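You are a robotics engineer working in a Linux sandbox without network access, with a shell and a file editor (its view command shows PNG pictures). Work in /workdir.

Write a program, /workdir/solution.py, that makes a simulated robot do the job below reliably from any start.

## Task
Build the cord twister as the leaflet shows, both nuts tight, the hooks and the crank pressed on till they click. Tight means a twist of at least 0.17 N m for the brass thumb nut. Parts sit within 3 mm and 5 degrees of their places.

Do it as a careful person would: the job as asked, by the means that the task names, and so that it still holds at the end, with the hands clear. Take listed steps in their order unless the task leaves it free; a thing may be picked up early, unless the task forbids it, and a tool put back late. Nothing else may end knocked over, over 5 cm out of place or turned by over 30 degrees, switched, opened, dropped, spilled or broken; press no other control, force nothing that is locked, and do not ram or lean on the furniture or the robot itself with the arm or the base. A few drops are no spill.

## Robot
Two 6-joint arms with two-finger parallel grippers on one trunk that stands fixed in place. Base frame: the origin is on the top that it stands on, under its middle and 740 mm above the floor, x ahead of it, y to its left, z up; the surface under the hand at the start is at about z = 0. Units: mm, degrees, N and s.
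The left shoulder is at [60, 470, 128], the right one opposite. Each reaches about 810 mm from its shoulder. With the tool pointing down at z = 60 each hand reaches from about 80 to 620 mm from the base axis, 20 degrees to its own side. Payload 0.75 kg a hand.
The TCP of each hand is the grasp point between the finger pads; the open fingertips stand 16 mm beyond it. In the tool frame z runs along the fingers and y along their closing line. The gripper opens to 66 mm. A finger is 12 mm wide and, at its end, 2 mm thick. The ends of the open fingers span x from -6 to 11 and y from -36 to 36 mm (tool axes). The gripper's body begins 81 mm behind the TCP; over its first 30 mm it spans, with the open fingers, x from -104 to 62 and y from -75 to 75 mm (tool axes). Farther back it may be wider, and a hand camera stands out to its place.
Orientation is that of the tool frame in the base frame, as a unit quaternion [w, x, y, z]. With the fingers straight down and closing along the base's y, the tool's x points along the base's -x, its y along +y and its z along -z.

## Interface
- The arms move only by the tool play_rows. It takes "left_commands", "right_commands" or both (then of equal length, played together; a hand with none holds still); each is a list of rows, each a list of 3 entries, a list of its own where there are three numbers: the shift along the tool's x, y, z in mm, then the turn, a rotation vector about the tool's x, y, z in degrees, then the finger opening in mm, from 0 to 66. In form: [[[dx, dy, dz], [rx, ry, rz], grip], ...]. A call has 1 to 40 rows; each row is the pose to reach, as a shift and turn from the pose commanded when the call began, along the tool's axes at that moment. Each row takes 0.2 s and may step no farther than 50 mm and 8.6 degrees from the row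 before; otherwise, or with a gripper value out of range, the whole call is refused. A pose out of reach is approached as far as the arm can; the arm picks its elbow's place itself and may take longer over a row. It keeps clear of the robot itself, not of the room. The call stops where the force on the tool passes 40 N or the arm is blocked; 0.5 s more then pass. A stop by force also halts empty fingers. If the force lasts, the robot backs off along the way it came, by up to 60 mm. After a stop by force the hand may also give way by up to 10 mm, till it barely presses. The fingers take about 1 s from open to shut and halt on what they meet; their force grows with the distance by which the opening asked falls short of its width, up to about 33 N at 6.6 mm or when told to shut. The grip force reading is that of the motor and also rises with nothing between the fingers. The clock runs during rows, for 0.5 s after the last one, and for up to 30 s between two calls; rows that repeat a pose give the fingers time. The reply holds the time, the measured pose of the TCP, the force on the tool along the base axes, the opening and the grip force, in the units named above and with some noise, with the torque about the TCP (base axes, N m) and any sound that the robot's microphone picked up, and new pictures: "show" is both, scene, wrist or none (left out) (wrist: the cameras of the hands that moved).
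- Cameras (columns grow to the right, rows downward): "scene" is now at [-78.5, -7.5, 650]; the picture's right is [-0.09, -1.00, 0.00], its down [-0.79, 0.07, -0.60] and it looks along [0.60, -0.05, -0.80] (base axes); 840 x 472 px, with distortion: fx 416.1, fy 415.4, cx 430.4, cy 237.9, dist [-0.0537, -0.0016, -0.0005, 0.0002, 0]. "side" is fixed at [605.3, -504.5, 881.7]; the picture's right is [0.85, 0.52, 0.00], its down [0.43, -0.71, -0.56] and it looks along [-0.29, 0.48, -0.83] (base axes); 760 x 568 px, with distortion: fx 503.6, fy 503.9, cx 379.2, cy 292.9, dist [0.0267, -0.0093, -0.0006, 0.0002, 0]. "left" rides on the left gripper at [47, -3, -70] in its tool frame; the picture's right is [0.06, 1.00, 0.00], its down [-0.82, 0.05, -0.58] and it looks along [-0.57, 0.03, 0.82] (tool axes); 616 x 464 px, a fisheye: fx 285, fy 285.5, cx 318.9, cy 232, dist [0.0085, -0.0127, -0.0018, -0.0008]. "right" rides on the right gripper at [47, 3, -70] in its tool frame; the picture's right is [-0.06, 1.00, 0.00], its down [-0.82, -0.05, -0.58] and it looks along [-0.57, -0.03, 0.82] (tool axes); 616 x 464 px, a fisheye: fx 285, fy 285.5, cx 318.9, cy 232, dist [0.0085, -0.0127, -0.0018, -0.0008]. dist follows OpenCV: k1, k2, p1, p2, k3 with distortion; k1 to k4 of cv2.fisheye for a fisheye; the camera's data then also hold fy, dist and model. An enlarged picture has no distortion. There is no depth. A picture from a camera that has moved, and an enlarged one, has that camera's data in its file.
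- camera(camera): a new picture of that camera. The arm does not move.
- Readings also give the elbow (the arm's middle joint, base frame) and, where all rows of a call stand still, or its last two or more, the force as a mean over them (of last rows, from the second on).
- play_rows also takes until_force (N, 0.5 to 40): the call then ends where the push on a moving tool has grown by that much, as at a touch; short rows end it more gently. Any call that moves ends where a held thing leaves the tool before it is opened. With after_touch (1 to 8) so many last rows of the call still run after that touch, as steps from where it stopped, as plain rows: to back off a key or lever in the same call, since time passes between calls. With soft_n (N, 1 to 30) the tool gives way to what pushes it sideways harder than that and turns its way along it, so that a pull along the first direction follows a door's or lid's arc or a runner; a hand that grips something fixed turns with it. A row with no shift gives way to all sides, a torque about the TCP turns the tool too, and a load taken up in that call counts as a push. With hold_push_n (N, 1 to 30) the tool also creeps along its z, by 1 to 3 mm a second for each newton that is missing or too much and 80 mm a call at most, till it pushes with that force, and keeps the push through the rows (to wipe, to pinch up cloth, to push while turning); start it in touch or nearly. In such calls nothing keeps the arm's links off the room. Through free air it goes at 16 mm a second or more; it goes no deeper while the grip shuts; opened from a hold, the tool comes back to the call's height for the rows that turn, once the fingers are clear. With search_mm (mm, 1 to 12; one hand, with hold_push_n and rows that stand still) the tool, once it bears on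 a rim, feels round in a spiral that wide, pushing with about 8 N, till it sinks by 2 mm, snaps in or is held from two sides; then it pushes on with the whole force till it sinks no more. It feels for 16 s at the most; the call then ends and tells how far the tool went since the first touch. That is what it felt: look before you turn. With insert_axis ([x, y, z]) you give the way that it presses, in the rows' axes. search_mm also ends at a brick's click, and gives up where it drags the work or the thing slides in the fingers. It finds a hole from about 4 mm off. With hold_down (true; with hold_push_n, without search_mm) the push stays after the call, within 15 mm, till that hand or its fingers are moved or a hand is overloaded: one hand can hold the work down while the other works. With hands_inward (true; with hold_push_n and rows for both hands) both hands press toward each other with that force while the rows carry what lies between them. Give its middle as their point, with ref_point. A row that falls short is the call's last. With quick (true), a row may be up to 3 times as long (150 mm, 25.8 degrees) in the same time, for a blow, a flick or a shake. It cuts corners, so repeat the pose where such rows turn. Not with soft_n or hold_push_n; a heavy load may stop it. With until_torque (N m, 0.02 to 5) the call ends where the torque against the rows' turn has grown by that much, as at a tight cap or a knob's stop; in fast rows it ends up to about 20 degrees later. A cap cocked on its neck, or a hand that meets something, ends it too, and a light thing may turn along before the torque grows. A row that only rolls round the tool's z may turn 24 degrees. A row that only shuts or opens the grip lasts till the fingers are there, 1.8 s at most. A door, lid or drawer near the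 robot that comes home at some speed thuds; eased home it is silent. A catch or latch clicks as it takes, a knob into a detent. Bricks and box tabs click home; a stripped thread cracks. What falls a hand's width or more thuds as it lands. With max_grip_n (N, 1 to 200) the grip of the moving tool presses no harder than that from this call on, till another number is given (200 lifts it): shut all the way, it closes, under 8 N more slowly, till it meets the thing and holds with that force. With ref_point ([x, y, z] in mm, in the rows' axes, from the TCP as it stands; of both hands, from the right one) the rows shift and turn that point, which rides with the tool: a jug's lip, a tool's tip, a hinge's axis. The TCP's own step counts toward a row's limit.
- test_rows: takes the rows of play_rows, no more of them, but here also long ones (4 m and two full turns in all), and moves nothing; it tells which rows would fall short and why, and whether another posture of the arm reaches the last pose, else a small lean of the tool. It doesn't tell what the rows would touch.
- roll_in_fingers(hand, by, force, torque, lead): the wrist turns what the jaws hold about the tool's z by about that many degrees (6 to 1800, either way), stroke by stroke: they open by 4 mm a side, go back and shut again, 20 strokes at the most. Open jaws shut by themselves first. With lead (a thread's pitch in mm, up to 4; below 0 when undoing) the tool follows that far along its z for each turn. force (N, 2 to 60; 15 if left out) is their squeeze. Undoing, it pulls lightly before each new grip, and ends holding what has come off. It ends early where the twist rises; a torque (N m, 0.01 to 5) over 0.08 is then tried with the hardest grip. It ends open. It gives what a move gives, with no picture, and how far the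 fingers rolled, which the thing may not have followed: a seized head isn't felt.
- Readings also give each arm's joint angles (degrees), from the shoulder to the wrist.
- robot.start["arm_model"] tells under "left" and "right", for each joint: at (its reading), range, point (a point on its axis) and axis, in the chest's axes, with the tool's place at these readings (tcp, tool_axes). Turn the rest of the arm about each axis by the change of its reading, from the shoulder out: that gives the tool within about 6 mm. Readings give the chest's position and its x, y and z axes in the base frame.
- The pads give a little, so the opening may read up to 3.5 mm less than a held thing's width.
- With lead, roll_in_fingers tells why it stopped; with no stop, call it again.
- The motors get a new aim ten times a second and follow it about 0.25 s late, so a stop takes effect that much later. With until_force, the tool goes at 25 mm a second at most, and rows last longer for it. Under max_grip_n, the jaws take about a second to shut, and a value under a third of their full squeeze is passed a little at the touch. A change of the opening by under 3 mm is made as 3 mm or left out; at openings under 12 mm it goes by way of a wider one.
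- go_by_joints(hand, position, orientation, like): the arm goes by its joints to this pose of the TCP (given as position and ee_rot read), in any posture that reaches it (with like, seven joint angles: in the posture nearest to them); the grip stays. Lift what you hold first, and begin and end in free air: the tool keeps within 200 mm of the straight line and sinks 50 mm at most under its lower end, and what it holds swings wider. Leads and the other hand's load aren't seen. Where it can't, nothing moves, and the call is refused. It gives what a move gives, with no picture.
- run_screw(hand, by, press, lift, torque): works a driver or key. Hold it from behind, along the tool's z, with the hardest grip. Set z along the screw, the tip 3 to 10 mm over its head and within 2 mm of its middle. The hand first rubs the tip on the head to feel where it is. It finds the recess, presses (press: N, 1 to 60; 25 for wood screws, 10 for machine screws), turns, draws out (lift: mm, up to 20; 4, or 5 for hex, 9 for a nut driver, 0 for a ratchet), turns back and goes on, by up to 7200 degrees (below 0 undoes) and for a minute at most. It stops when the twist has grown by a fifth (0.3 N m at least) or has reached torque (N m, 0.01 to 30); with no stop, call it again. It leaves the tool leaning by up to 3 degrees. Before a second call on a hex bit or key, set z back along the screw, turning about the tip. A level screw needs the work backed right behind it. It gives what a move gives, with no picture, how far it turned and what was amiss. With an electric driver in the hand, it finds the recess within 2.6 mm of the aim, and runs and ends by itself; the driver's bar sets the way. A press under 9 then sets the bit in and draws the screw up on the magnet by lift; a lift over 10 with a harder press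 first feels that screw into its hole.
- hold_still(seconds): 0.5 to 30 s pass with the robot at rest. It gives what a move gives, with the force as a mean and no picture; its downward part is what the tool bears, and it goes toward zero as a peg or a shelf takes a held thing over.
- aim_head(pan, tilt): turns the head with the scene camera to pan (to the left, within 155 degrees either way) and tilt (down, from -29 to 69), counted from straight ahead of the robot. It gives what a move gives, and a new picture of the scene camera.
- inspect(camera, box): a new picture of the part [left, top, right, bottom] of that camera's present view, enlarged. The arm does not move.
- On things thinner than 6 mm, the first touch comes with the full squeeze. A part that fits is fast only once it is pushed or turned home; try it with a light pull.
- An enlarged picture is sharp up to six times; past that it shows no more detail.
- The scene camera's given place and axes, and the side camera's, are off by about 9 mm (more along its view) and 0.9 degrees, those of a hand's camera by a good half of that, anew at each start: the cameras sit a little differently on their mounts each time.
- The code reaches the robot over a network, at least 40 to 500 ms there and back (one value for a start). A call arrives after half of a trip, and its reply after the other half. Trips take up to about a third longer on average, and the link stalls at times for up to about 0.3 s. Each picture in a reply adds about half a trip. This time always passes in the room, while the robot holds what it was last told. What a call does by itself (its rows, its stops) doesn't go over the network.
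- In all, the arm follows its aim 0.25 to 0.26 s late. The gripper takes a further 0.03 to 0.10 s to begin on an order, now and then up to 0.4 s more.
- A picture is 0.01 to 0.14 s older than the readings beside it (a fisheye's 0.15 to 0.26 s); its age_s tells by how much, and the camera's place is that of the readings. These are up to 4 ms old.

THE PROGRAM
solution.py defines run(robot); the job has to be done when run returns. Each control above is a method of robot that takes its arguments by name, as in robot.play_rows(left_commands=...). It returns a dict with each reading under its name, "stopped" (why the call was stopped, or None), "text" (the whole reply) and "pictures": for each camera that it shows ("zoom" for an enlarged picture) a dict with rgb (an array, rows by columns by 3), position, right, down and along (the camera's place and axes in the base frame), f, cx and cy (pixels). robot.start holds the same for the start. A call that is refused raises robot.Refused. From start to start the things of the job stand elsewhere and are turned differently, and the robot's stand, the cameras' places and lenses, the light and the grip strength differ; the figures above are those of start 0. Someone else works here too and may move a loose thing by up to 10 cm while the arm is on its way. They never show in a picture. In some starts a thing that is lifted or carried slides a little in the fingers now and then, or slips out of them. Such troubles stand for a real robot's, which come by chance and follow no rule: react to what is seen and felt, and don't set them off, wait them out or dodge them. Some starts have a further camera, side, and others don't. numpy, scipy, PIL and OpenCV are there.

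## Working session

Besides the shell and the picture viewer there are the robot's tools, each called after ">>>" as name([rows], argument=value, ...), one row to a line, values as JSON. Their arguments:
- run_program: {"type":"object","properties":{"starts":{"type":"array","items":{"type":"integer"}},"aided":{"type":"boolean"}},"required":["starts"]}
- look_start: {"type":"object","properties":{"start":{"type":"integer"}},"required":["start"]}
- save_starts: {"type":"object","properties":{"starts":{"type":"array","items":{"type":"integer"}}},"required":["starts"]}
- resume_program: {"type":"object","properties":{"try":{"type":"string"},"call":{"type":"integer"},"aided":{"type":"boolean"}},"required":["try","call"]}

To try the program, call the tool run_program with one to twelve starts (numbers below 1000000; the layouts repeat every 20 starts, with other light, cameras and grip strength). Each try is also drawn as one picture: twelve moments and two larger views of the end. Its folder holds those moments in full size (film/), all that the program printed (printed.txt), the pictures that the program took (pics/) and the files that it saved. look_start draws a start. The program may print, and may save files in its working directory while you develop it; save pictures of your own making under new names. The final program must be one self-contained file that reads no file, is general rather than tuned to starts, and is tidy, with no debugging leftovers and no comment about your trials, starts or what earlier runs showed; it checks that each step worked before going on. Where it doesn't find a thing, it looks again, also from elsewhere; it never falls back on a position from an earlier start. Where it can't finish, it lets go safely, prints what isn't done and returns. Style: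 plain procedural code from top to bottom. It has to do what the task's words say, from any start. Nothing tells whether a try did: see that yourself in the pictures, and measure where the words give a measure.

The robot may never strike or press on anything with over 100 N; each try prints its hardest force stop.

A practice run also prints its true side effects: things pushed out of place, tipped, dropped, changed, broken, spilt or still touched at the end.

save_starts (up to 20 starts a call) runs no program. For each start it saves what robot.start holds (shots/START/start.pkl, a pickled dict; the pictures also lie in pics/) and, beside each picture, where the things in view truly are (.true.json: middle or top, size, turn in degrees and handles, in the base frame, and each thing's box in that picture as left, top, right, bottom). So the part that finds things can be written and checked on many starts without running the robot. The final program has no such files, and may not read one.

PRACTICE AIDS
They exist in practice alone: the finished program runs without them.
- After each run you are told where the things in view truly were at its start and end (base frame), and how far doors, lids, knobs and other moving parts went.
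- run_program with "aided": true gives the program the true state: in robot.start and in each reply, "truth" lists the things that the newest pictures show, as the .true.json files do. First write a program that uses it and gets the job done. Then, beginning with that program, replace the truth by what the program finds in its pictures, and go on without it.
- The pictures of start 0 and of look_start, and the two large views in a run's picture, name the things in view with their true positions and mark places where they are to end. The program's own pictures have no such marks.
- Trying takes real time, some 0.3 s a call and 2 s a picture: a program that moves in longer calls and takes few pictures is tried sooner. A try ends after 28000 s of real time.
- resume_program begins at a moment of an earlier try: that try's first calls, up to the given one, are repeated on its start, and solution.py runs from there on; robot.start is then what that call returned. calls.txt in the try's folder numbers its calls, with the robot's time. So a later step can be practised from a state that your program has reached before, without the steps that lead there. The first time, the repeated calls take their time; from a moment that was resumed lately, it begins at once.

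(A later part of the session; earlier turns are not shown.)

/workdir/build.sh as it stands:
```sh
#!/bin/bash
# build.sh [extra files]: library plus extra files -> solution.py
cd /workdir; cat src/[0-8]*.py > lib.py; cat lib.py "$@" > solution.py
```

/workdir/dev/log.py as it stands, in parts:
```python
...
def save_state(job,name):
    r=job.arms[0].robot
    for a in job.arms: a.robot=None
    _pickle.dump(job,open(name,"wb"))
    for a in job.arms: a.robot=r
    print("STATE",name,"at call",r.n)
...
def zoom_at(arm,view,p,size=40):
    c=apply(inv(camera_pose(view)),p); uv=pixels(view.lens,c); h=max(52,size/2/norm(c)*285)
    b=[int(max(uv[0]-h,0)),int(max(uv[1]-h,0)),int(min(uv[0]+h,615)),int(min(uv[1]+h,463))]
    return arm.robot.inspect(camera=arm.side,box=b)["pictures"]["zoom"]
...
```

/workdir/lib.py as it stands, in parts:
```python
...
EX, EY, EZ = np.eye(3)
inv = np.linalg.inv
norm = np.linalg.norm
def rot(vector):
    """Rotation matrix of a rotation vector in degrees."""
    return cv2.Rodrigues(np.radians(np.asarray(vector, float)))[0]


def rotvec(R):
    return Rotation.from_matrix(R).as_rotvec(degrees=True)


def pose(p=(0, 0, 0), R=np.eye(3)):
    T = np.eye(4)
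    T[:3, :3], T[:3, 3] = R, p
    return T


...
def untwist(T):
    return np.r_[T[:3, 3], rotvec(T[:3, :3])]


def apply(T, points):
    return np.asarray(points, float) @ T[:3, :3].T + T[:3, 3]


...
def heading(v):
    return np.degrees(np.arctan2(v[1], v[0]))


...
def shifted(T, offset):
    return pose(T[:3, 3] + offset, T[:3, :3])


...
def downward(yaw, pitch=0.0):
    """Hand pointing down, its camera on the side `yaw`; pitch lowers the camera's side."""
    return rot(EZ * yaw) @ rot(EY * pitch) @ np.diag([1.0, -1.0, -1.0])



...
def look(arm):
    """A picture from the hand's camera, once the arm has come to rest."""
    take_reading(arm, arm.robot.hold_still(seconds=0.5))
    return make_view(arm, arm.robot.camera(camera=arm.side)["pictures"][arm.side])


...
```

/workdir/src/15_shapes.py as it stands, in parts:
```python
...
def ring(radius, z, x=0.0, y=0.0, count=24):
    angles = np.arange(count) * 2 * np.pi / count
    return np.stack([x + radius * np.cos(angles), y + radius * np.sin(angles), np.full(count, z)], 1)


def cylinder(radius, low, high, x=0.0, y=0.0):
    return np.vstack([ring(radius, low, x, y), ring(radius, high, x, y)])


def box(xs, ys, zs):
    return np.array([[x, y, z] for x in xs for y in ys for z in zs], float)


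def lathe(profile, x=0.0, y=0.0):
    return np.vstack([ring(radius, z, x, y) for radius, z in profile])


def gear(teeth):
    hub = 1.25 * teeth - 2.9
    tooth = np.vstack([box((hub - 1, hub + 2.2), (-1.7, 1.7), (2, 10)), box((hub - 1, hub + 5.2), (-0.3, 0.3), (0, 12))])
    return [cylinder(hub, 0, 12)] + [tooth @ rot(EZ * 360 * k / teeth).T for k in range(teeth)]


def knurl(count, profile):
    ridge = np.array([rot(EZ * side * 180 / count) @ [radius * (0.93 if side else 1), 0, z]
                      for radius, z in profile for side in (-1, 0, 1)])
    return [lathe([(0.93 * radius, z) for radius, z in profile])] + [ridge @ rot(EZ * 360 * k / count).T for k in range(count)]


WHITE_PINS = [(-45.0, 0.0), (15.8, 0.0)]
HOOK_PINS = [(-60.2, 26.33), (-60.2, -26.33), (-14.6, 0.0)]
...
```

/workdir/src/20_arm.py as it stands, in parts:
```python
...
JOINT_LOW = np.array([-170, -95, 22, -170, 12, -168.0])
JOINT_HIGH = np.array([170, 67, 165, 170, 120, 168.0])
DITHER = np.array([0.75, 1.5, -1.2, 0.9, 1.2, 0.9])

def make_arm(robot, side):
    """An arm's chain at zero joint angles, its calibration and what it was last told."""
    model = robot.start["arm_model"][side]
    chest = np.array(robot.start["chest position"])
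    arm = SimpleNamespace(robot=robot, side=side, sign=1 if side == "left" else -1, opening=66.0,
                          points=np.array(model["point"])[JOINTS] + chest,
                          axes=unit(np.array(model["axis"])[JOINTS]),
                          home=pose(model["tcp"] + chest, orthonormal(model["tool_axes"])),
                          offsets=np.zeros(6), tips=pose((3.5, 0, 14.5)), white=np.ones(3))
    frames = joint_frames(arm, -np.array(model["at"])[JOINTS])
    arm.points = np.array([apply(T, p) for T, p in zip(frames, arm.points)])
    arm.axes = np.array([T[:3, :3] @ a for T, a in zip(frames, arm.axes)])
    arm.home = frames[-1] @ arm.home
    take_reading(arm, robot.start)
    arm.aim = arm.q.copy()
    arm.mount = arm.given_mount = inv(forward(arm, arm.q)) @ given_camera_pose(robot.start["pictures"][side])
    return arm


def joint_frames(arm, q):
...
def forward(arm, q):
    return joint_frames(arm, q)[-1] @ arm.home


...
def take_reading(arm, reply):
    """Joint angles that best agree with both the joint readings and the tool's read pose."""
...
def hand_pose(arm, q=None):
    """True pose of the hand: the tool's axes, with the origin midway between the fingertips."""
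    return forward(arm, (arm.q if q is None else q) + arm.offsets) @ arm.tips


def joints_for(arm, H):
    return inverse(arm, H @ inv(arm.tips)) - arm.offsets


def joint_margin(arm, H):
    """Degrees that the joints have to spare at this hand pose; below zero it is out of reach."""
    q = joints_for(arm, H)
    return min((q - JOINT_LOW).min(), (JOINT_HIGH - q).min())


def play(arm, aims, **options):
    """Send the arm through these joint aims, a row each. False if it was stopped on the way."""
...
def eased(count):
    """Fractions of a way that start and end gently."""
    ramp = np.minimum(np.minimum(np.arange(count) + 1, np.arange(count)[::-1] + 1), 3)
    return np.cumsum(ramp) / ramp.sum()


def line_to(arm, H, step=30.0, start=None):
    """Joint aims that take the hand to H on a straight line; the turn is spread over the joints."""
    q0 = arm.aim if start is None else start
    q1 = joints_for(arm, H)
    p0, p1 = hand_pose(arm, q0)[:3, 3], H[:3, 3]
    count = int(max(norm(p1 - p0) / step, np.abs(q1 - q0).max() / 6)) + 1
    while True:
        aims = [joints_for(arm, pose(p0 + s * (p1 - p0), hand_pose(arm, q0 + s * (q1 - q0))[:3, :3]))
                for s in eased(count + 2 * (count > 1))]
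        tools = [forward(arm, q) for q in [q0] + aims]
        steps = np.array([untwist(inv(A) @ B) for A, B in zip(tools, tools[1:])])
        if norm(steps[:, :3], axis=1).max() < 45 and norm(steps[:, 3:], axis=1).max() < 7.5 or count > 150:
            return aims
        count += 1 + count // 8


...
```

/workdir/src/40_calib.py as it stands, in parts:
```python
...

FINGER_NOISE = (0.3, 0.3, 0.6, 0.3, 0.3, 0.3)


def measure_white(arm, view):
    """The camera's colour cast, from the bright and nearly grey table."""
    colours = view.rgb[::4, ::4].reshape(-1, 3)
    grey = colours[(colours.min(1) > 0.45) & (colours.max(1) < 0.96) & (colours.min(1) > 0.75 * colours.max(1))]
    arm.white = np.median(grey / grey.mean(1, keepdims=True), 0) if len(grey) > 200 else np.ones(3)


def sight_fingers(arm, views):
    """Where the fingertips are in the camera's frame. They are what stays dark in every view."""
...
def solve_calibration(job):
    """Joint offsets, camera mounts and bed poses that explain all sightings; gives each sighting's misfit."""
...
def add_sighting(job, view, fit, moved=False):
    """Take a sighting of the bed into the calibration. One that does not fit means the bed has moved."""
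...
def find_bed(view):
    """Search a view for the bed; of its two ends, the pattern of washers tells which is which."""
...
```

View /workdir/tmp/m.png

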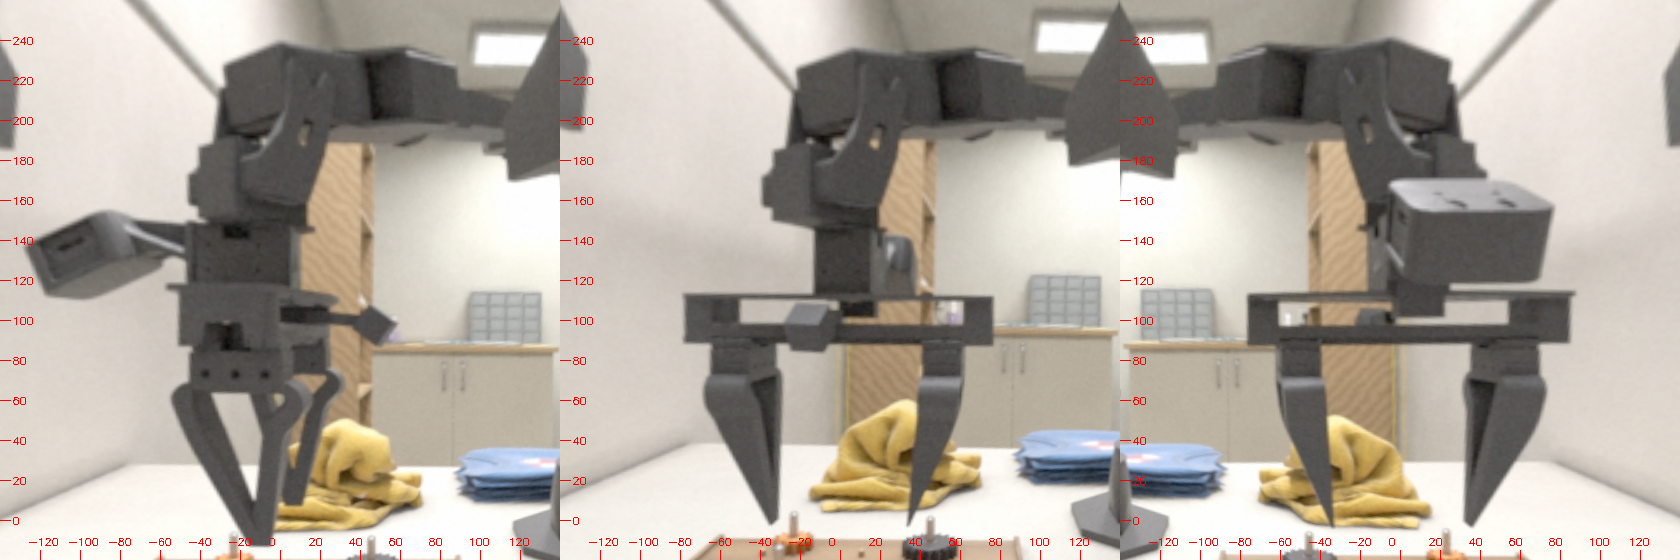

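```bash
cd /workdir && df -h . | tail -1; free -g | head -2
python - <<'E'
s=open('src/15_shapes.py').read()
a=s.index('WHITE_PINS =')
s=s[:a]+'''def lattice(xs, ys, zs, spacing=14):
    return box(*(np.linspace(low, high, int((high - low) / spacing) + 2) for low, high in (xs, ys, zs)))


WHITE_PINS = [(-45.0, 0.0), (15.8, 0.0)]
HOOK_PINS = [(-60.2, 26.33), (-60.2, -26.33), (-14.6, 0.0)]
CRANK_PIN = (53.7, 0.0)
PINS = WHITE_PINS + HOOK_PINS + [CRANK_PIN]
POSTS = [(-106.0, 0.0), (114.0, 0.0)]
WASHER_TOP, PIN_TOP, POST_TOP, PLATE_TOP, THREAD_START, STUD_TOP = 18.0, 29.0, 31.5, 37.5, 43.5, 52.0

SLAB = np.vstack([box((-129.6, 129.6), (-57.5, 57.5), (1, 14.3)), box((-127, 127), (-55, 55), (17,))])
BED = [([SLAB], "bed"),
       ([ring(9.2, WASHER_TOP, *p) for p in PINS] + [ring(8.1, POST_TOP, *p) for p in POSTS], "not blue"),
       ([cylinder(3.5, 18, PIN_TOP, *p) for p in PINS] + [cylinder(4, POST_TOP, STUD_TOP, *p) for p in POSTS], None)]
BED_COLUMNS = ([(x, 0, 58, 17) for x in range(-80, 81, 40)] + [(*p, 3, PIN_TOP) for p in PINS]
               + [(*p, 8, POST_TOP) for p in POSTS] + [(*p, 3, STUD_TOP) for p in POSTS])

SHAFT = lathe([(4, 12), (4, 32), (2, 34)])
CRANK_ARM = np.vstack([box((5, 36), (-5, 5), (14, 18)), box((5, 35), (-6, 6), (14, 18)), box((5, 35), (-5, 5), (13, 19))])

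# A kind of part, in a frame at the bottom of its bore:
#   columns  upright cylinders (x, y, radius, top) that hold it
#   middle   the middle of what is seen of it, and size its extent
#   period   the turn after which it looks the same (0: it is round)
#   grip     where the fingertips take it, width what they read there, opening how far they open
#   entry    the height at which its bore meets its pin, and seat where it ends

WHITE_GEAR = SimpleNamespace(
    name="white gear", shape=[(gear(12), "any"), ([ring(3.25, 12)], "dark")], columns=[(0, 0, 17.5, 12)],
    middle=(0, 0, 9), size=35, period=30, grip=(0, 0, 3.5), width=32.2, opening=48, entry=PIN_TOP, seat=WASHER_TOP)
ORANGE_GEAR = SimpleNamespace(
    name="orange gear", shape=[(gear(12), "orange"), ([SHAFT], "any")], columns=[(0, 0, 17.5, 12), (0, 0, 4, 34)],
    middle=(0, 0, 9), size=35, period=30, grip=(0, 0, 15.5), width=6.4, opening=26, entry=PIN_TOP, seat=WASHER_TOP)
BLACK_GEAR = SimpleNamespace(
    name="black gear", shape=[(gear(18), "dark"), ([SHAFT], "any")], columns=[(0, 0, 25, 12), (0, 0, 4, 34)],
    middle=(0, 0, 9), size=50, period=20, grip=(0, 0, 15.5), width=6.4, opening=26, entry=PIN_TOP, seat=WASHER_TOP)
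PLATE = SimpleNamespace(
    name="cover plate",
    shape=[([box((-118, 126), (-18.1, 18.1), (0, 6)), box((-80.3, -40.1), (-38.3, 38.3), (0, 6))], "any"),
           ([ring(4.75, 6, *p) for p in HOOK_PINS + [CRANK_PIN, POSTS[0]]] + [ring(3.7, 6, *POSTS[1])], "any")],
    columns=[(x, 0, 18, 6) for x in range(-100, 109, 16)] + [(-60, 20, 20, 6), (-60, -20, 20, 6)],
    middle=(0, 0, 6), size=250, period=360, grip=(-3, 0, -2), width=35.2, opening=54, entry=STUD_TOP, seat=POST_TOP)
NUT = SimpleNamespace(
    name="thumb nut", shape=[(knurl(24, [(11.1, 4), (12, 5), (12, 13), (11.1, 14)]), "any"), ([ring(3.25, 14)], "dark")],
    columns=[(0, 0, 12, 14)],
    middle=(0, 0, 11), size=24, period=15, grip=(0, 0, 3.5), width=22.7, opening=38, entry=STUD_TOP, seat=THREAD_START)
HOOK = SimpleNamespace(
    name="hook", shape=[([lathe([(7, 0), (8, 1), (8, 18), (6, 20)])], "any"), ([ring(8, 18)], "any"),
                        ([ring(6, 20)], "any"), ([cylinder(0.85, 20, 25)], "any")],
    columns=[(0, 0, 8, 39)],
    middle=(0, 0, 10), size=26, period=0, grip=(0, 0, 12), width=14.5, opening=30, entry=STUD_TOP, seat=PLATE_TOP)
CRANK = SimpleNamespace(
    name="crank", shape=[([lathe([(8, 0), (9, 1), (9, 18), (7, 20)]), CRANK_ARM], "any"),
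                         ([lathe([(5, 19), (7.5, 26), (7.5, 37.5), (6.8, 39.3), (5, 40)], 30)], "any")],
    columns=[(0, 0, 9, 20), (17, 0, 7, 19), (30, 0, 7.5, 40)],
    middle=(14, 0, 18), size=60, period=360, grip=(30, 0, 32), width=13.6, opening=28, entry=STUD_TOP, seat=PLATE_TOP)

FINGER = np.array([[-39, 9.5, -100], [-5, 0, 0], [5, 0, 0], [5, 1.9, 0], [13.5, 21, -42], [17, 24, -53],
                   [17, 45, -58], [8, 90, -70], [-20, 90, -95]])
FINGER_EDGES = np.array([[[4.9, 0, 0], [-4.9, 0, 0]], [[-4.9, 0, 0], [-15.3, 2.9, -30]],
                         [[4.9, 1.9, 0], [8.2, 9.1, -16]]])
FINGER_POINTS = np.array([[x, y, -h] for h in (0, 4, 8, 13, 19, 26, 35, 46, 60, 75)
                          for x in np.linspace(-5 - 0.45 * h, 5 + 0.2 * h, 4) for y in (0.1 * h, 2 + 0.45 * h)])
HAND_BODY = np.vstack([lattice((-30, 20), (-76, 76), (-112, -88)), lattice((38, 58), (-12, 12), (-106, -88)),
                       lattice((-112, -60), (-28, 28), (-150, -111)), lattice((-40, 40), (-40, 40), (-250, -130), 45)])
'''
open('src/15_shapes.py','w').write(s)

s=open('src/20_arm.py').read()
a=s.index('def line_to'); 
s=s[:a]+'''def reach_for(arm, q, point):
    """These joint angles with the first three changed so that the fingertips are at a point."""
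    q = np.array(q)
    for _ in range(3):
        frames = joint_frames(arm, q + arm.offsets)
        tips = (frames[-1] @ arm.home @ arm.tips)[:3, 3]
        slopes = np.radians([np.cross(T[:3, :3] @ axis, tips - apply(T, on_axis))
                             for T, axis, on_axis in zip(frames[:3], arm.axes, arm.points)]).T
        bend = max(np.linalg.solve(slopes, point - tips)[2], min(0, JOINT_LOW[2] - q[2]))
        q[:3] += np.r_[np.linalg.lstsq(slopes[:, :2], point - tips - bend * slopes[:, 2], rcond=None)[0], bend]
    return q


def line(arm, q0, q1, step=40.0):
    """Joint aims from q0 to q1: the fingertips keep to a straight line and the wrist turns evenly."""
    p0, p1 = hand_pose(arm, q0)[:3, 3], hand_pose(arm, q1)[:3, 3]
    count = int(max(norm(p1 - p0) / step, np.abs(q1 - q0).max() / 6)) + 1
    while True:
        aims = [reach_for(arm, q0 + s * (q1 - q0), p0 + s * (p1 - p0)) for s in eased(count + 2 * (count > 1))]
        tools = [forward(arm, q) for q in [q0] + aims]
        steps = np.array([untwist(inv(A) @ B) for A, B in zip(tools, tools[1:])])
        if norm(steps[:, :3], axis=1).max() < 45 and norm(steps[:, 3:], axis=1).max() < 7.5 or count > 150:
            return aims
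        count += 1 + count // 8


def at_height(arm, q, height):
    """These joint angles with the shoulder alone turned so that the hand is at a height."""
    q = np.array(q)
    for _ in range(3):
        here = hand_pose(arm, q)[2, 3]
        q += SHOULDER * (height - here) / (hand_pose(arm, q + SHOULDER)[2, 3] - here)
    return q


def raised(arm, q, height):
    """Joint angles for the hand lifted to a height: straight up where the arm can, else by its shoulder."""
    H = hand_pose(arm, q)
    if H[2, 3] >= height:
        return q
    H = shifted(H, EZ * (height - H[2, 3]))
    straight = joint_margin(arm, H) > 0 and np.abs(joints_for(arm, H) - q)[3:].max() < 40
    return joints_for(arm, H) if straight else at_height(arm, q, height)
'''
s=s.replace('DITHER = ','SHOULDER, ROLL = np.eye(6)[[1, 5]]\nDITHER = ').replace("white=np.ones(3))","white=np.ones(3), load=None)")
open('src/20_arm.py','w').write(s)

open('src/25_moves.py','w').write('''

# ---------------------------------------------------------------- moves

def set_opening(arm, opening, rows=3, **options):
    arm.opening = min(opening, 66.0)
    play(arm, [arm.aim] * rows, **options)


def close_fingers(arm, force=200):
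    set_opening(arm, 0.0, 2, max_grip_n=force)


def lift(arm, by):
    return play(arm, line(arm, arm.aim, raised(arm, arm.aim, hand_pose(arm)[2, 3] + by), 12))


def roll(arm, angle, step, **options):
    """Turn the last joint alone. False if that was stopped."""
    turns = np.linspace(0, angle, min(40, int(abs(angle) / step) + 1) + 1)[1:]
    rows = [[[0, 0, 0], [0, 0, float(turn)], float(arm.opening)] for turn in turns]
    take_reading(arm, arm.robot.play_rows(**{arm.side + "_commands": rows}, **options))
    arm.aim = arm.q.copy() if arm.reply["stopped"] else arm.aim + ROLL * angle
    return not arm.reply["stopped"]


def wobble(arm, centre, size, rows):
    """Friction leaves each joint somewhere near its aim; a dying wobble shakes it loose."""
    swings = [centre + size * (1 - i / rows) * (-1) ** i for i in range(rows)]
    return play(arm, line(arm, arm.aim, centre, 12) + swings + [centre])


def line_up(arm, H, gap, tolerance=0.7, points=((0, 0, 0),)):
    """Hover a gap above H, so that lowering the shoulder alone brings the hand's points onto it."""
    hover = at_height(arm, joints_for(arm, H), H[2, 3] + gap)

    def misses(q):
        landing = hand_pose(arm, at_height(arm, q, H[2, 3]))
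        sideways = (apply(landing, points) - apply(H, points))[:, :2]
        return np.r_[sideways.ravel(), 0.4 * rotvec(landing[:3, :3] @ H[:3, :3].T)]

    trim = None
    for _ in range(14):
        if trim is None:
            if not wobble(arm, hover, DITHER, 20):
                return False
            arm.aim = arm.aim + 0.7 * (arm.q - arm.aim)
        elif not wobble(arm, arm.aim + np.r_[0, 0, 0, 0.75 * trim], np.array([0, 0, 0, 0.7, 0.9, 0.7]), 8):
            return False
        miss = misses(arm.q)
        if norm(miss[:-3].reshape(-1, 2), axis=1).max() < tolerance and norm(miss[-3:]) < 0.6:
            break
        slopes = np.array([misses(arm.q + step) - miss for step in np.eye(6)[3:]]).T
        trim = np.linalg.lstsq(slopes, -miss, rcond=None)[0]
        if norm(miss + slopes @ trim) > 0.5 or norm(trim) > 3 or hand_pose(arm)[2, 3] < H[2, 3] + gap - 6:
            trim = None
    return True


def lower(arm, height, slack=2.0):
    """Lower the hand to a height by the shoulder alone, then stop pushing. False if something is in the way."""
    stuck = 0.5
    for _ in range(3):
        before = hand_pose(arm)[2, 3]
        if before < height + slack:
            break
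        goal = arm.aim + at_height(arm, arm.q, height) - arm.q + stuck * SHOULDER
        if not play(arm, list(np.linspace(arm.aim, goal, int((before - height) / 3) + 2)[1:])):
            break
        stuck = 0.0
        if hand_pose(arm)[2, 3] > before - 0.5 and arm.aim[1] - arm.q[1] > 1.5:
            break
    play(arm, [arm.aim + SHOULDER * (arm.q - arm.aim - 0.2)])
    return hand_pose(arm)[2, 3] < height + slack + 1.5


def press(arm, force, rows=10, **options):
    """Creep straight down till the hand pushes with a force."""
    axis = -forward(arm, arm.q + arm.offsets)[2, :3]
    return play(arm, [arm.aim] * rows, hold_push_n=force, insert_axis=axis.tolist(), **options)
''')

open('src/27_room.py','w').write('''

# ---------------------------------------------------------------- room for the hand

TRUNK = (18, 0, 55, 900)
LOOSE_HEIGHT = 24.0


def obstacles(job):
    """Upright cylinders (x, y, radius, top) round the trunk and what has been built so far."""
    columns = [TRUNK]
    if job.bed is not None:
        for listed, T in [(BED_COLUMNS, np.eye(4))] + [(kind.columns, T) for kind, T in job.built]:
            columns += [(*apply(job.bed @ T, [x, y, 0])[:2], radius, T[2, 3] + top) for x, y, radius, top in listed]
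    return np.array(columns, float)


def clearance(job, H, opening, columns, load=()):
    """The hand's distance from the columns, from the leaflet that leans behind the work and from loose things."""
    finger = FINGER_POINTS + [0, opening / 2, 0]
    x, y, z = apply(H, np.vstack([HAND_BODY, finger, finger * [1, -1, 1], *load])).T
    beside = np.hypot(x[:, None] - columns[:, 0], y[:, None] - columns[:, 1]) - columns[:, 2]
    leaflet = np.max([0.9 * (job.depth + 0.45 * z - x), np.abs(y) - 340, z - 280], 0)
    return min(np.maximum(beside, z[:, None] - columns[:, 3]).min(), leaflet.min(), z[:len(HAND_BODY)].min() - LOOSE_HEIGHT)


def pose_cost(job, arm, H, opening, columns):
    """How awkward a hand pose is; infinite where it is out of reach or touches something."""
    q = joints_for(arm, H)
    margin = min((q - JOINT_LOW).min(), (JOINT_HIGH - q).min())
    room = clearance(job, H, opening, columns) if margin > 0 else -1
    if room < 0:
        return np.inf
    return 0.4 * max(0, 12 - margin) + 2 * max(0, 5 - room) + (abs(q[3]) + abs(q[5])) / 70


def travel(job, arm, H):
    """Up, across and down to a hand pose; where the direct way is tight, by a higher one nearer the trunk."""
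    columns, goal = obstacles(job), joints_for(arm, H)
    load = [] if arm.load is None else [apply(arm.load.held, p) for p in hull(arm.load.kind)]
    hang = max([0] + [-(p @ H[2, :3]).min() for p in load])
    height = max(STUD_TOP, columns[1:, 3].max(initial=0)) + hang + 22
    routes = []
    for extra, depth in ((0, np.inf), (45, np.inf), (45, 390), (100, 300)):
        ends = [raised(arm, q, height + extra) for q in (arm.aim, goal)]
        drawn = [reach_for(arm, q, np.minimum(hand_pose(arm, q)[:3, 3], [depth, np.inf, np.inf])) for q in ends]
        stops = [arm.aim, ends[0], *drawn, ends[1], goal]
        legs = [line(arm, a, b) if np.abs(a - b).max() > 0.01 else [] for a, b in zip(stops, stops[1:])]
        room = min([50] + [clearance(job, hand_pose(arm, q), arm.width, columns, load) for q in sum(legs[1:4], [])])
        routes.append((room, sum(legs, [])))
        if room > 12:
            break
    return play(arm, max(routes, key=lambda route: route[0])[1])


def park(job, arm):
    travel(job, arm, pose((230, arm.sign * 470, 200), downward(180)))


def hull(kind):
    return [cylinder(radius, 0, top, x, y) for x, y, radius, top in kind.columns]


def camera_at(arm, target, distance, yaw, pitch, lean):
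    """The hand pose that shows a target in the clear part of the picture, above the fingers."""
    R = downward(yaw, pitch) @ rot(EX * lean)
    eye = (inv(arm.tips) @ arm.mount)[:3, 3]
    return pose(target - R @ (eye + distance * rot(-10 * EY) @ EZ), R)


def look_at(job, arm, target, distance, yaw=None, pitch=0.0, lean=0.0):
    """Take a picture of a target, from as near the wanted side as the arm gets; None if it cannot."""
    if yaw is None:
        yaw = heading(arm.points[1] - target)
    columns, options = obstacles(job), []
    for turn in (0, -30, 30, -60, 60, -90, 90):
        for more in (0, 10, -10, 20, 30, 40):
            for farther in (0, 40):
                H = camera_at(arm, np.array(target, float), distance + farther, yaw + turn, pitch + more, lean)
                cost = pose_cost(job, arm, shifted(H, -12 * EZ), arm.width + 20, columns)
                options.append((cost + abs(turn) / 20 + abs(more) / 5 + farther / 8, H))
    cost, H = min(options, key=lambda option: option[0])
    return look(arm) if np.isfinite(cost) and (travel(job, arm, H) or travel(job, arm, H)) else None
''')

s=open('src/40_calib.py').read()
s+='''

def calibrate(job):
    """Find the fingers in each hand's camera, then the arms' and cameras' errors from views of the bed."""
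    views = []
    for arm in job.arms:
        for x, y, z, yaw in ((270, 60, 260, 180), (300, 120, 230, 125), (240, 110, 230, 235)):
            travel(job, arm, pose((x, y * arm.sign, z), downward(yaw)))
            views.append(look(arm))
        park(job, arm)
        measure_white(arm, views[-3])
        arm.fingers = sight_fingers(arm, views[-3:])
        arm.mount = arm.tips @ inv(arm.fingers.pose)
    for view in views:
        sight_bed(job, view)
    for arm in job.arms:
        for target in ((330, 0), (200, 100 * arm.sign), (450, 100 * arm.sign)):
            if job.bed is None:
                sight_bed(job, look_at(job, arm, (*target, 15), 330))
        for turn, pitch, lean, distance in CALIBRATION_VIEWS * (job.bed is not None):
            target = job.bed[:3, 3] + EZ * WASHER_TOP
            sight_bed(job, look_at(job, arm, target, distance, heading(arm.points[1] - target) + turn, pitch, lean))
        park(job, arm)
    return all(sum(s.arm is arm for s in job.sightings) >= 4 for arm in job.arms)


def sight_bed(job, view):
    fit = view and find_bed(view)
    if fit:
        add_sighting(job, view, fit)
        job.depth = max(job.depth, apply(job.bed, SLAB)[:, 0].max() + 15)
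'''
s=s.replace('''FINGER_NOISE = (0.3, 0.3, 0.6, 0.3, 0.3, 0.3)
''','''FINGER_NOISE = (0.3, 0.3, 0.6, 0.3, 0.3, 0.3)
CALIBRATION_VIEWS = [(0, 0, 0, 190), (-80, 10, -15, 200), (80, 10, 15, 200), (0, 40, 0, 220), (-140, -20, 0, 220), (140, -20, 0, 220)]
''')
open('src/40_calib.py','w').write(s)
E
cat > dev/t11.py <<'E'
def main(robot):
    import time; t0=time.time()
    job=SimpleNamespace(arms=[make_arm(robot,s) for s in ("left","right")],sightings=[],beds=[],bed=None,built=[],depth=470.0)
    for arm in job.arms: park(job,arm)
    ok=calibrate(job)
    print(ok,len(job.sightings),len(job.beds),solve_calibration(job).max().round(1),untwist(job.bed)[[0,1,5]],"t%.0f"%(time.time()-t0))
    save_state(job,"s1.pkl"); out=[]; T={}
    def keep(v,tag,**k):
        if v is None: print("none",tag); return
        for t in robot.truth: T[(t["name"],tuple(t["centre"]))]=t
        out.append(dict(tag=tag,side=v.arm.side,pic=v.lens,q=v.q,width=v.width,truth=robot.truth,**k))
    for arm in job.arms:
        T.clear()
        for x,y in ((270,300),(450,300),(100,220),(330,30)):
            keep(look_at(job,arm,(x,y*arm.sign,12),330,180),"survey")
        for (name,c),t in list(T.items()):
            if not any(n in name for n in (("gear",) if arm.sign>0 else ("nut","hook","crank","plate"))) or arm.sign<0 and "gear" in name: continue
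            p=np.array([c[0]+3,c[1],14.]); job.depth=max(job.depth,p[0]+15)
            v=look_at(job,arm,p,220 if "plate" in name else 150,None,5)
            keep(v,"close",name=name,centre=c,zoom=None if v is None or "plate" in name else zoom_at(arm,v,p,90 if "black" in name else 70))
        park(job,arm)
    _pickle.dump(out,open("data.pkl","wb")); robot.log=[]; print("t%.0f"%(time.time()-t0))
E
./build.sh dev/log.py dev/t11.py; python -c "import solution"
```

```text
/dev/vda        252G  2.4G   79G   3% /
               total        used        free      shared  buff/cache   available
Mem:               3           0           3           0           0           3
```

>>> run_program(starts=[1,12], aided=true)

```text
start 1: the program ran to its end; ended at 280 s after 160 calls; force stops 0; side effects: none; picture: runs/020_start1/film.png
truly, at the start (base frame, mm): cord twister bed middle [376.0, 97.0, 26.0], turned -90.0 degrees; plain white gear middle [338.0, 393.0, 12.0], turned -58.0 degrees; plain white gear middle [413.0, 354.0, 12.0], turned -169.0 degrees; orange hook gear middle [476.0, 486.0, 23.0], turned 94.0 degrees; orange hook gear middle [412.0, 473.0, 23.0], turned 140.0 degrees; orange hook gear middle [345.0, 474.0, 23.0], turned 41.0 degrees; large black gear middle [303.0, 313.0, 23.0], turned 165.0 degrees; cover plate middle [365.0, -285.0, 17.0], turned 0.0 degrees; brass thumb nut middle [377.0, -207.0, 13.0], turned -23.0 degrees; brass thumb nut middle [331.0, -128.0, 13.0], turned -98.0 degrees; red hook middle [432.0, -89.0, 8.0], turned -50.0 degrees; red hook middle [371.0, -141.0, 14.0], turned 88.0 degrees; red hook middle [366.0, -83.0, 8.0], turned 92.0 degrees; black crank middle [287.0, -85.0, 11.0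], turned -29.0 degrees; parts board middle [365.0, -215.0, 10.0], turned -90.0 degrees; parts board middle [365.0, 375.0, 7.0], turned -90.0 degrees
truly, at the end (base frame, mm): cord twister bed middle [376.0, 97.0, 26.0], turned -90.0 degrees; plain white gear middle [338.0, 393.0, 12.0], turned -58.0 degrees; plain white gear middle [413.0, 354.0, 12.0], turned -169.0 degrees; orange hook gear middle [476.0, 486.0, 23.0], turned 94.0 degrees; orange hook gear middle [412.0, 473.0, 23.0], turned 140.0 degrees; orange hook gear middle [345.0, 474.0, 23.0], turned 41.0 degrees; large black gear middle [303.0, 313.0, 23.0], turned 165.0 degrees; cover plate middle [365.0, -285.0, 17.0], turned 0.0 degrees; brass thumb nut middle [377.0, -207.0, 13.0], turned -23.0 degrees; brass thumb nut middle [331.0, -128.0, 13.0], turned -98.0 degrees; red hook middle [432.0, -89.0, 8.0], turned -50.0 degrees; red hook middle [371.0, -141.0, 14.0], turned 88.0 degrees; red hook middle [366.0, -83.0, 8.0], turned 92.0 degrees; black crank middle [287.0, -85.0, 11.0], turned -29.0 degrees; parts board middle [365.0, 375.0, 7.0], turned -90.0 degrees; yellow t-shirt middle [362.0, 691.0, 32.0], its own corners (two of the hem, then the upper outer ends) [[441.0, 696.0, 1.0], [369.0, 687.0, 1.0], [312.0, 789.0, 1.0], [417.0, 614.0, 1.0]], the middle of its top edge [278.0, 714.0, 5.0], 20% lying open
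True 14 1 8.2 [376.2  92.2 -90.4] t118
STATE s1.pkl at call 78
t197

start 12: the program ran to its end; ended at 243 s after 158 calls; force stops 0; side effects: none; picture: runs/020_start12/film.png
truly, at the start (base frame, mm): cord twister bed middle [360.0, 76.0, 26.0], turned 22.0 degrees; plain white gear middle [438.0, 214.0, 12.0], turned -8.0 degrees; plain white gear middle [470.0, 397.0, 12.0], turned 171.0 degrees; orange hook gear middle [369.0, 439.0, 23.0], turned 81.0 degrees; orange hook gear middle [313.0, 219.0, 23.0], turned -156.0 degrees; orange hook gear middle [312.0, 327.0, 23.0], turned 130.0 degrees; large black gear middle [380.0, 362.0, 23.0], turned -79.0 degrees; cover plate middle [349.0, -350.0, 17.0], turned -6.0 degrees; brass thumb nut middle [490.0, -135.0, 7.0], turned -93.0 degrees; brass thumb nut middle [331.0, -226.0, 13.0], turned -81.0 degrees; red hook middle [435.0, -262.0, 14.0], turned -82.0 degrees; red hook middle [387.0, -173.0, 14.0], turned -178.0 degrees; red hook middle [334.0, -183.0, 14.0], turned 27.0 degrees; black crank middle [252.0, -144.0, 12.0], turned 139.0 degrees; parts board middle [365.0, 325.0, 7.0], turned -90.0 degrees; parts board middle [356.0, -280.0, 10.0], turned -96.0 degrees
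truly, at the end (base frame, mm): cord twister bed middle [360.0, 76.0, 26.0], turned 22.0 degrees; plain white gear middle [438.0, 214.0, 12.0], turned -8.0 degrees; plain white gear middle [470.0, 397.0, 12.0], turned 171.0 degrees; orange hook gear middle [369.0, 439.0, 23.0], turned 81.0 degrees; orange hook gear middle [313.0, 219.0, 23.0], turned -156.0 degrees; orange hook gear middle [312.0, 327.0, 23.0], turned 130.0 degrees; large black gear middle [380.0, 362.0, 23.0], turned -79.0 degrees; cover plate middle [349.0, -350.0, 17.0], turned -6.0 degrees; brass thumb nut middle [490.0, -135.0, 7.0], turned -93.0 degrees; brass thumb nut middle [331.0, -226.0, 13.0], turned -81.0 degrees; red hook middle [435.0, -262.0, 14.0], turned -82.0 degrees; red hook middle [387.0, -173.0, 14.0], turned -178.0 degrees; red hook middle [334.0, -183.0, 14.0], turned 27.0 degrees; black crank middle [252.0, -144.0, 12.0], turned 139.0 degrees; folded blue t-shirt middle [105.0, 760.0, 31.0], turned -89.0 degrees; folded blue t-shirt middle [115.0, 764.0, 10.0], turned -91.0 degrees
False 3 1 1.8 [-97.6   1.6 -34.9] t104
STATE s1.pkl at call 77
t248
```

```bash
cd /workdir && ls && wc -l src/*.py dev/*.py && cat build.sh
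```

```text
__pycache__
build.sh
dbg.py
dev
dev0.py
kin.py
lib.py
mont.py
pics
plot.py
py
runs
shots
solution.py
src
start0
tmp
vis0.py
    7 src/00_head.py
   82 src/10_geom.py
  100 src/15_shapes.py
  156 src/20_arm.py
   80 src/25_moves.py
   83 src/27_room.py
   36 src/30_cam.py
  208 src/35_track.py
  116 src/40_calib.py
   56 dev/log.py
   17 dev/t1.py
    9 dev/t10.py
   22 dev/t11.py
   34 dev/t2.py
   17 dev/t3.py
   30 dev/t4.py
   17 dev/t5.py
   45 dev/t6.py
   22 dev/t7.py
   26 dev/t8.py
   26 dev/t9.py
 1189 total
#!/bin/bash
# build.sh [extra files]: library plus extra files -> solution.py
cd /workdir; cat src/[0-8]*.py > lib.py; cat lib.py "$@" > solution.py
```

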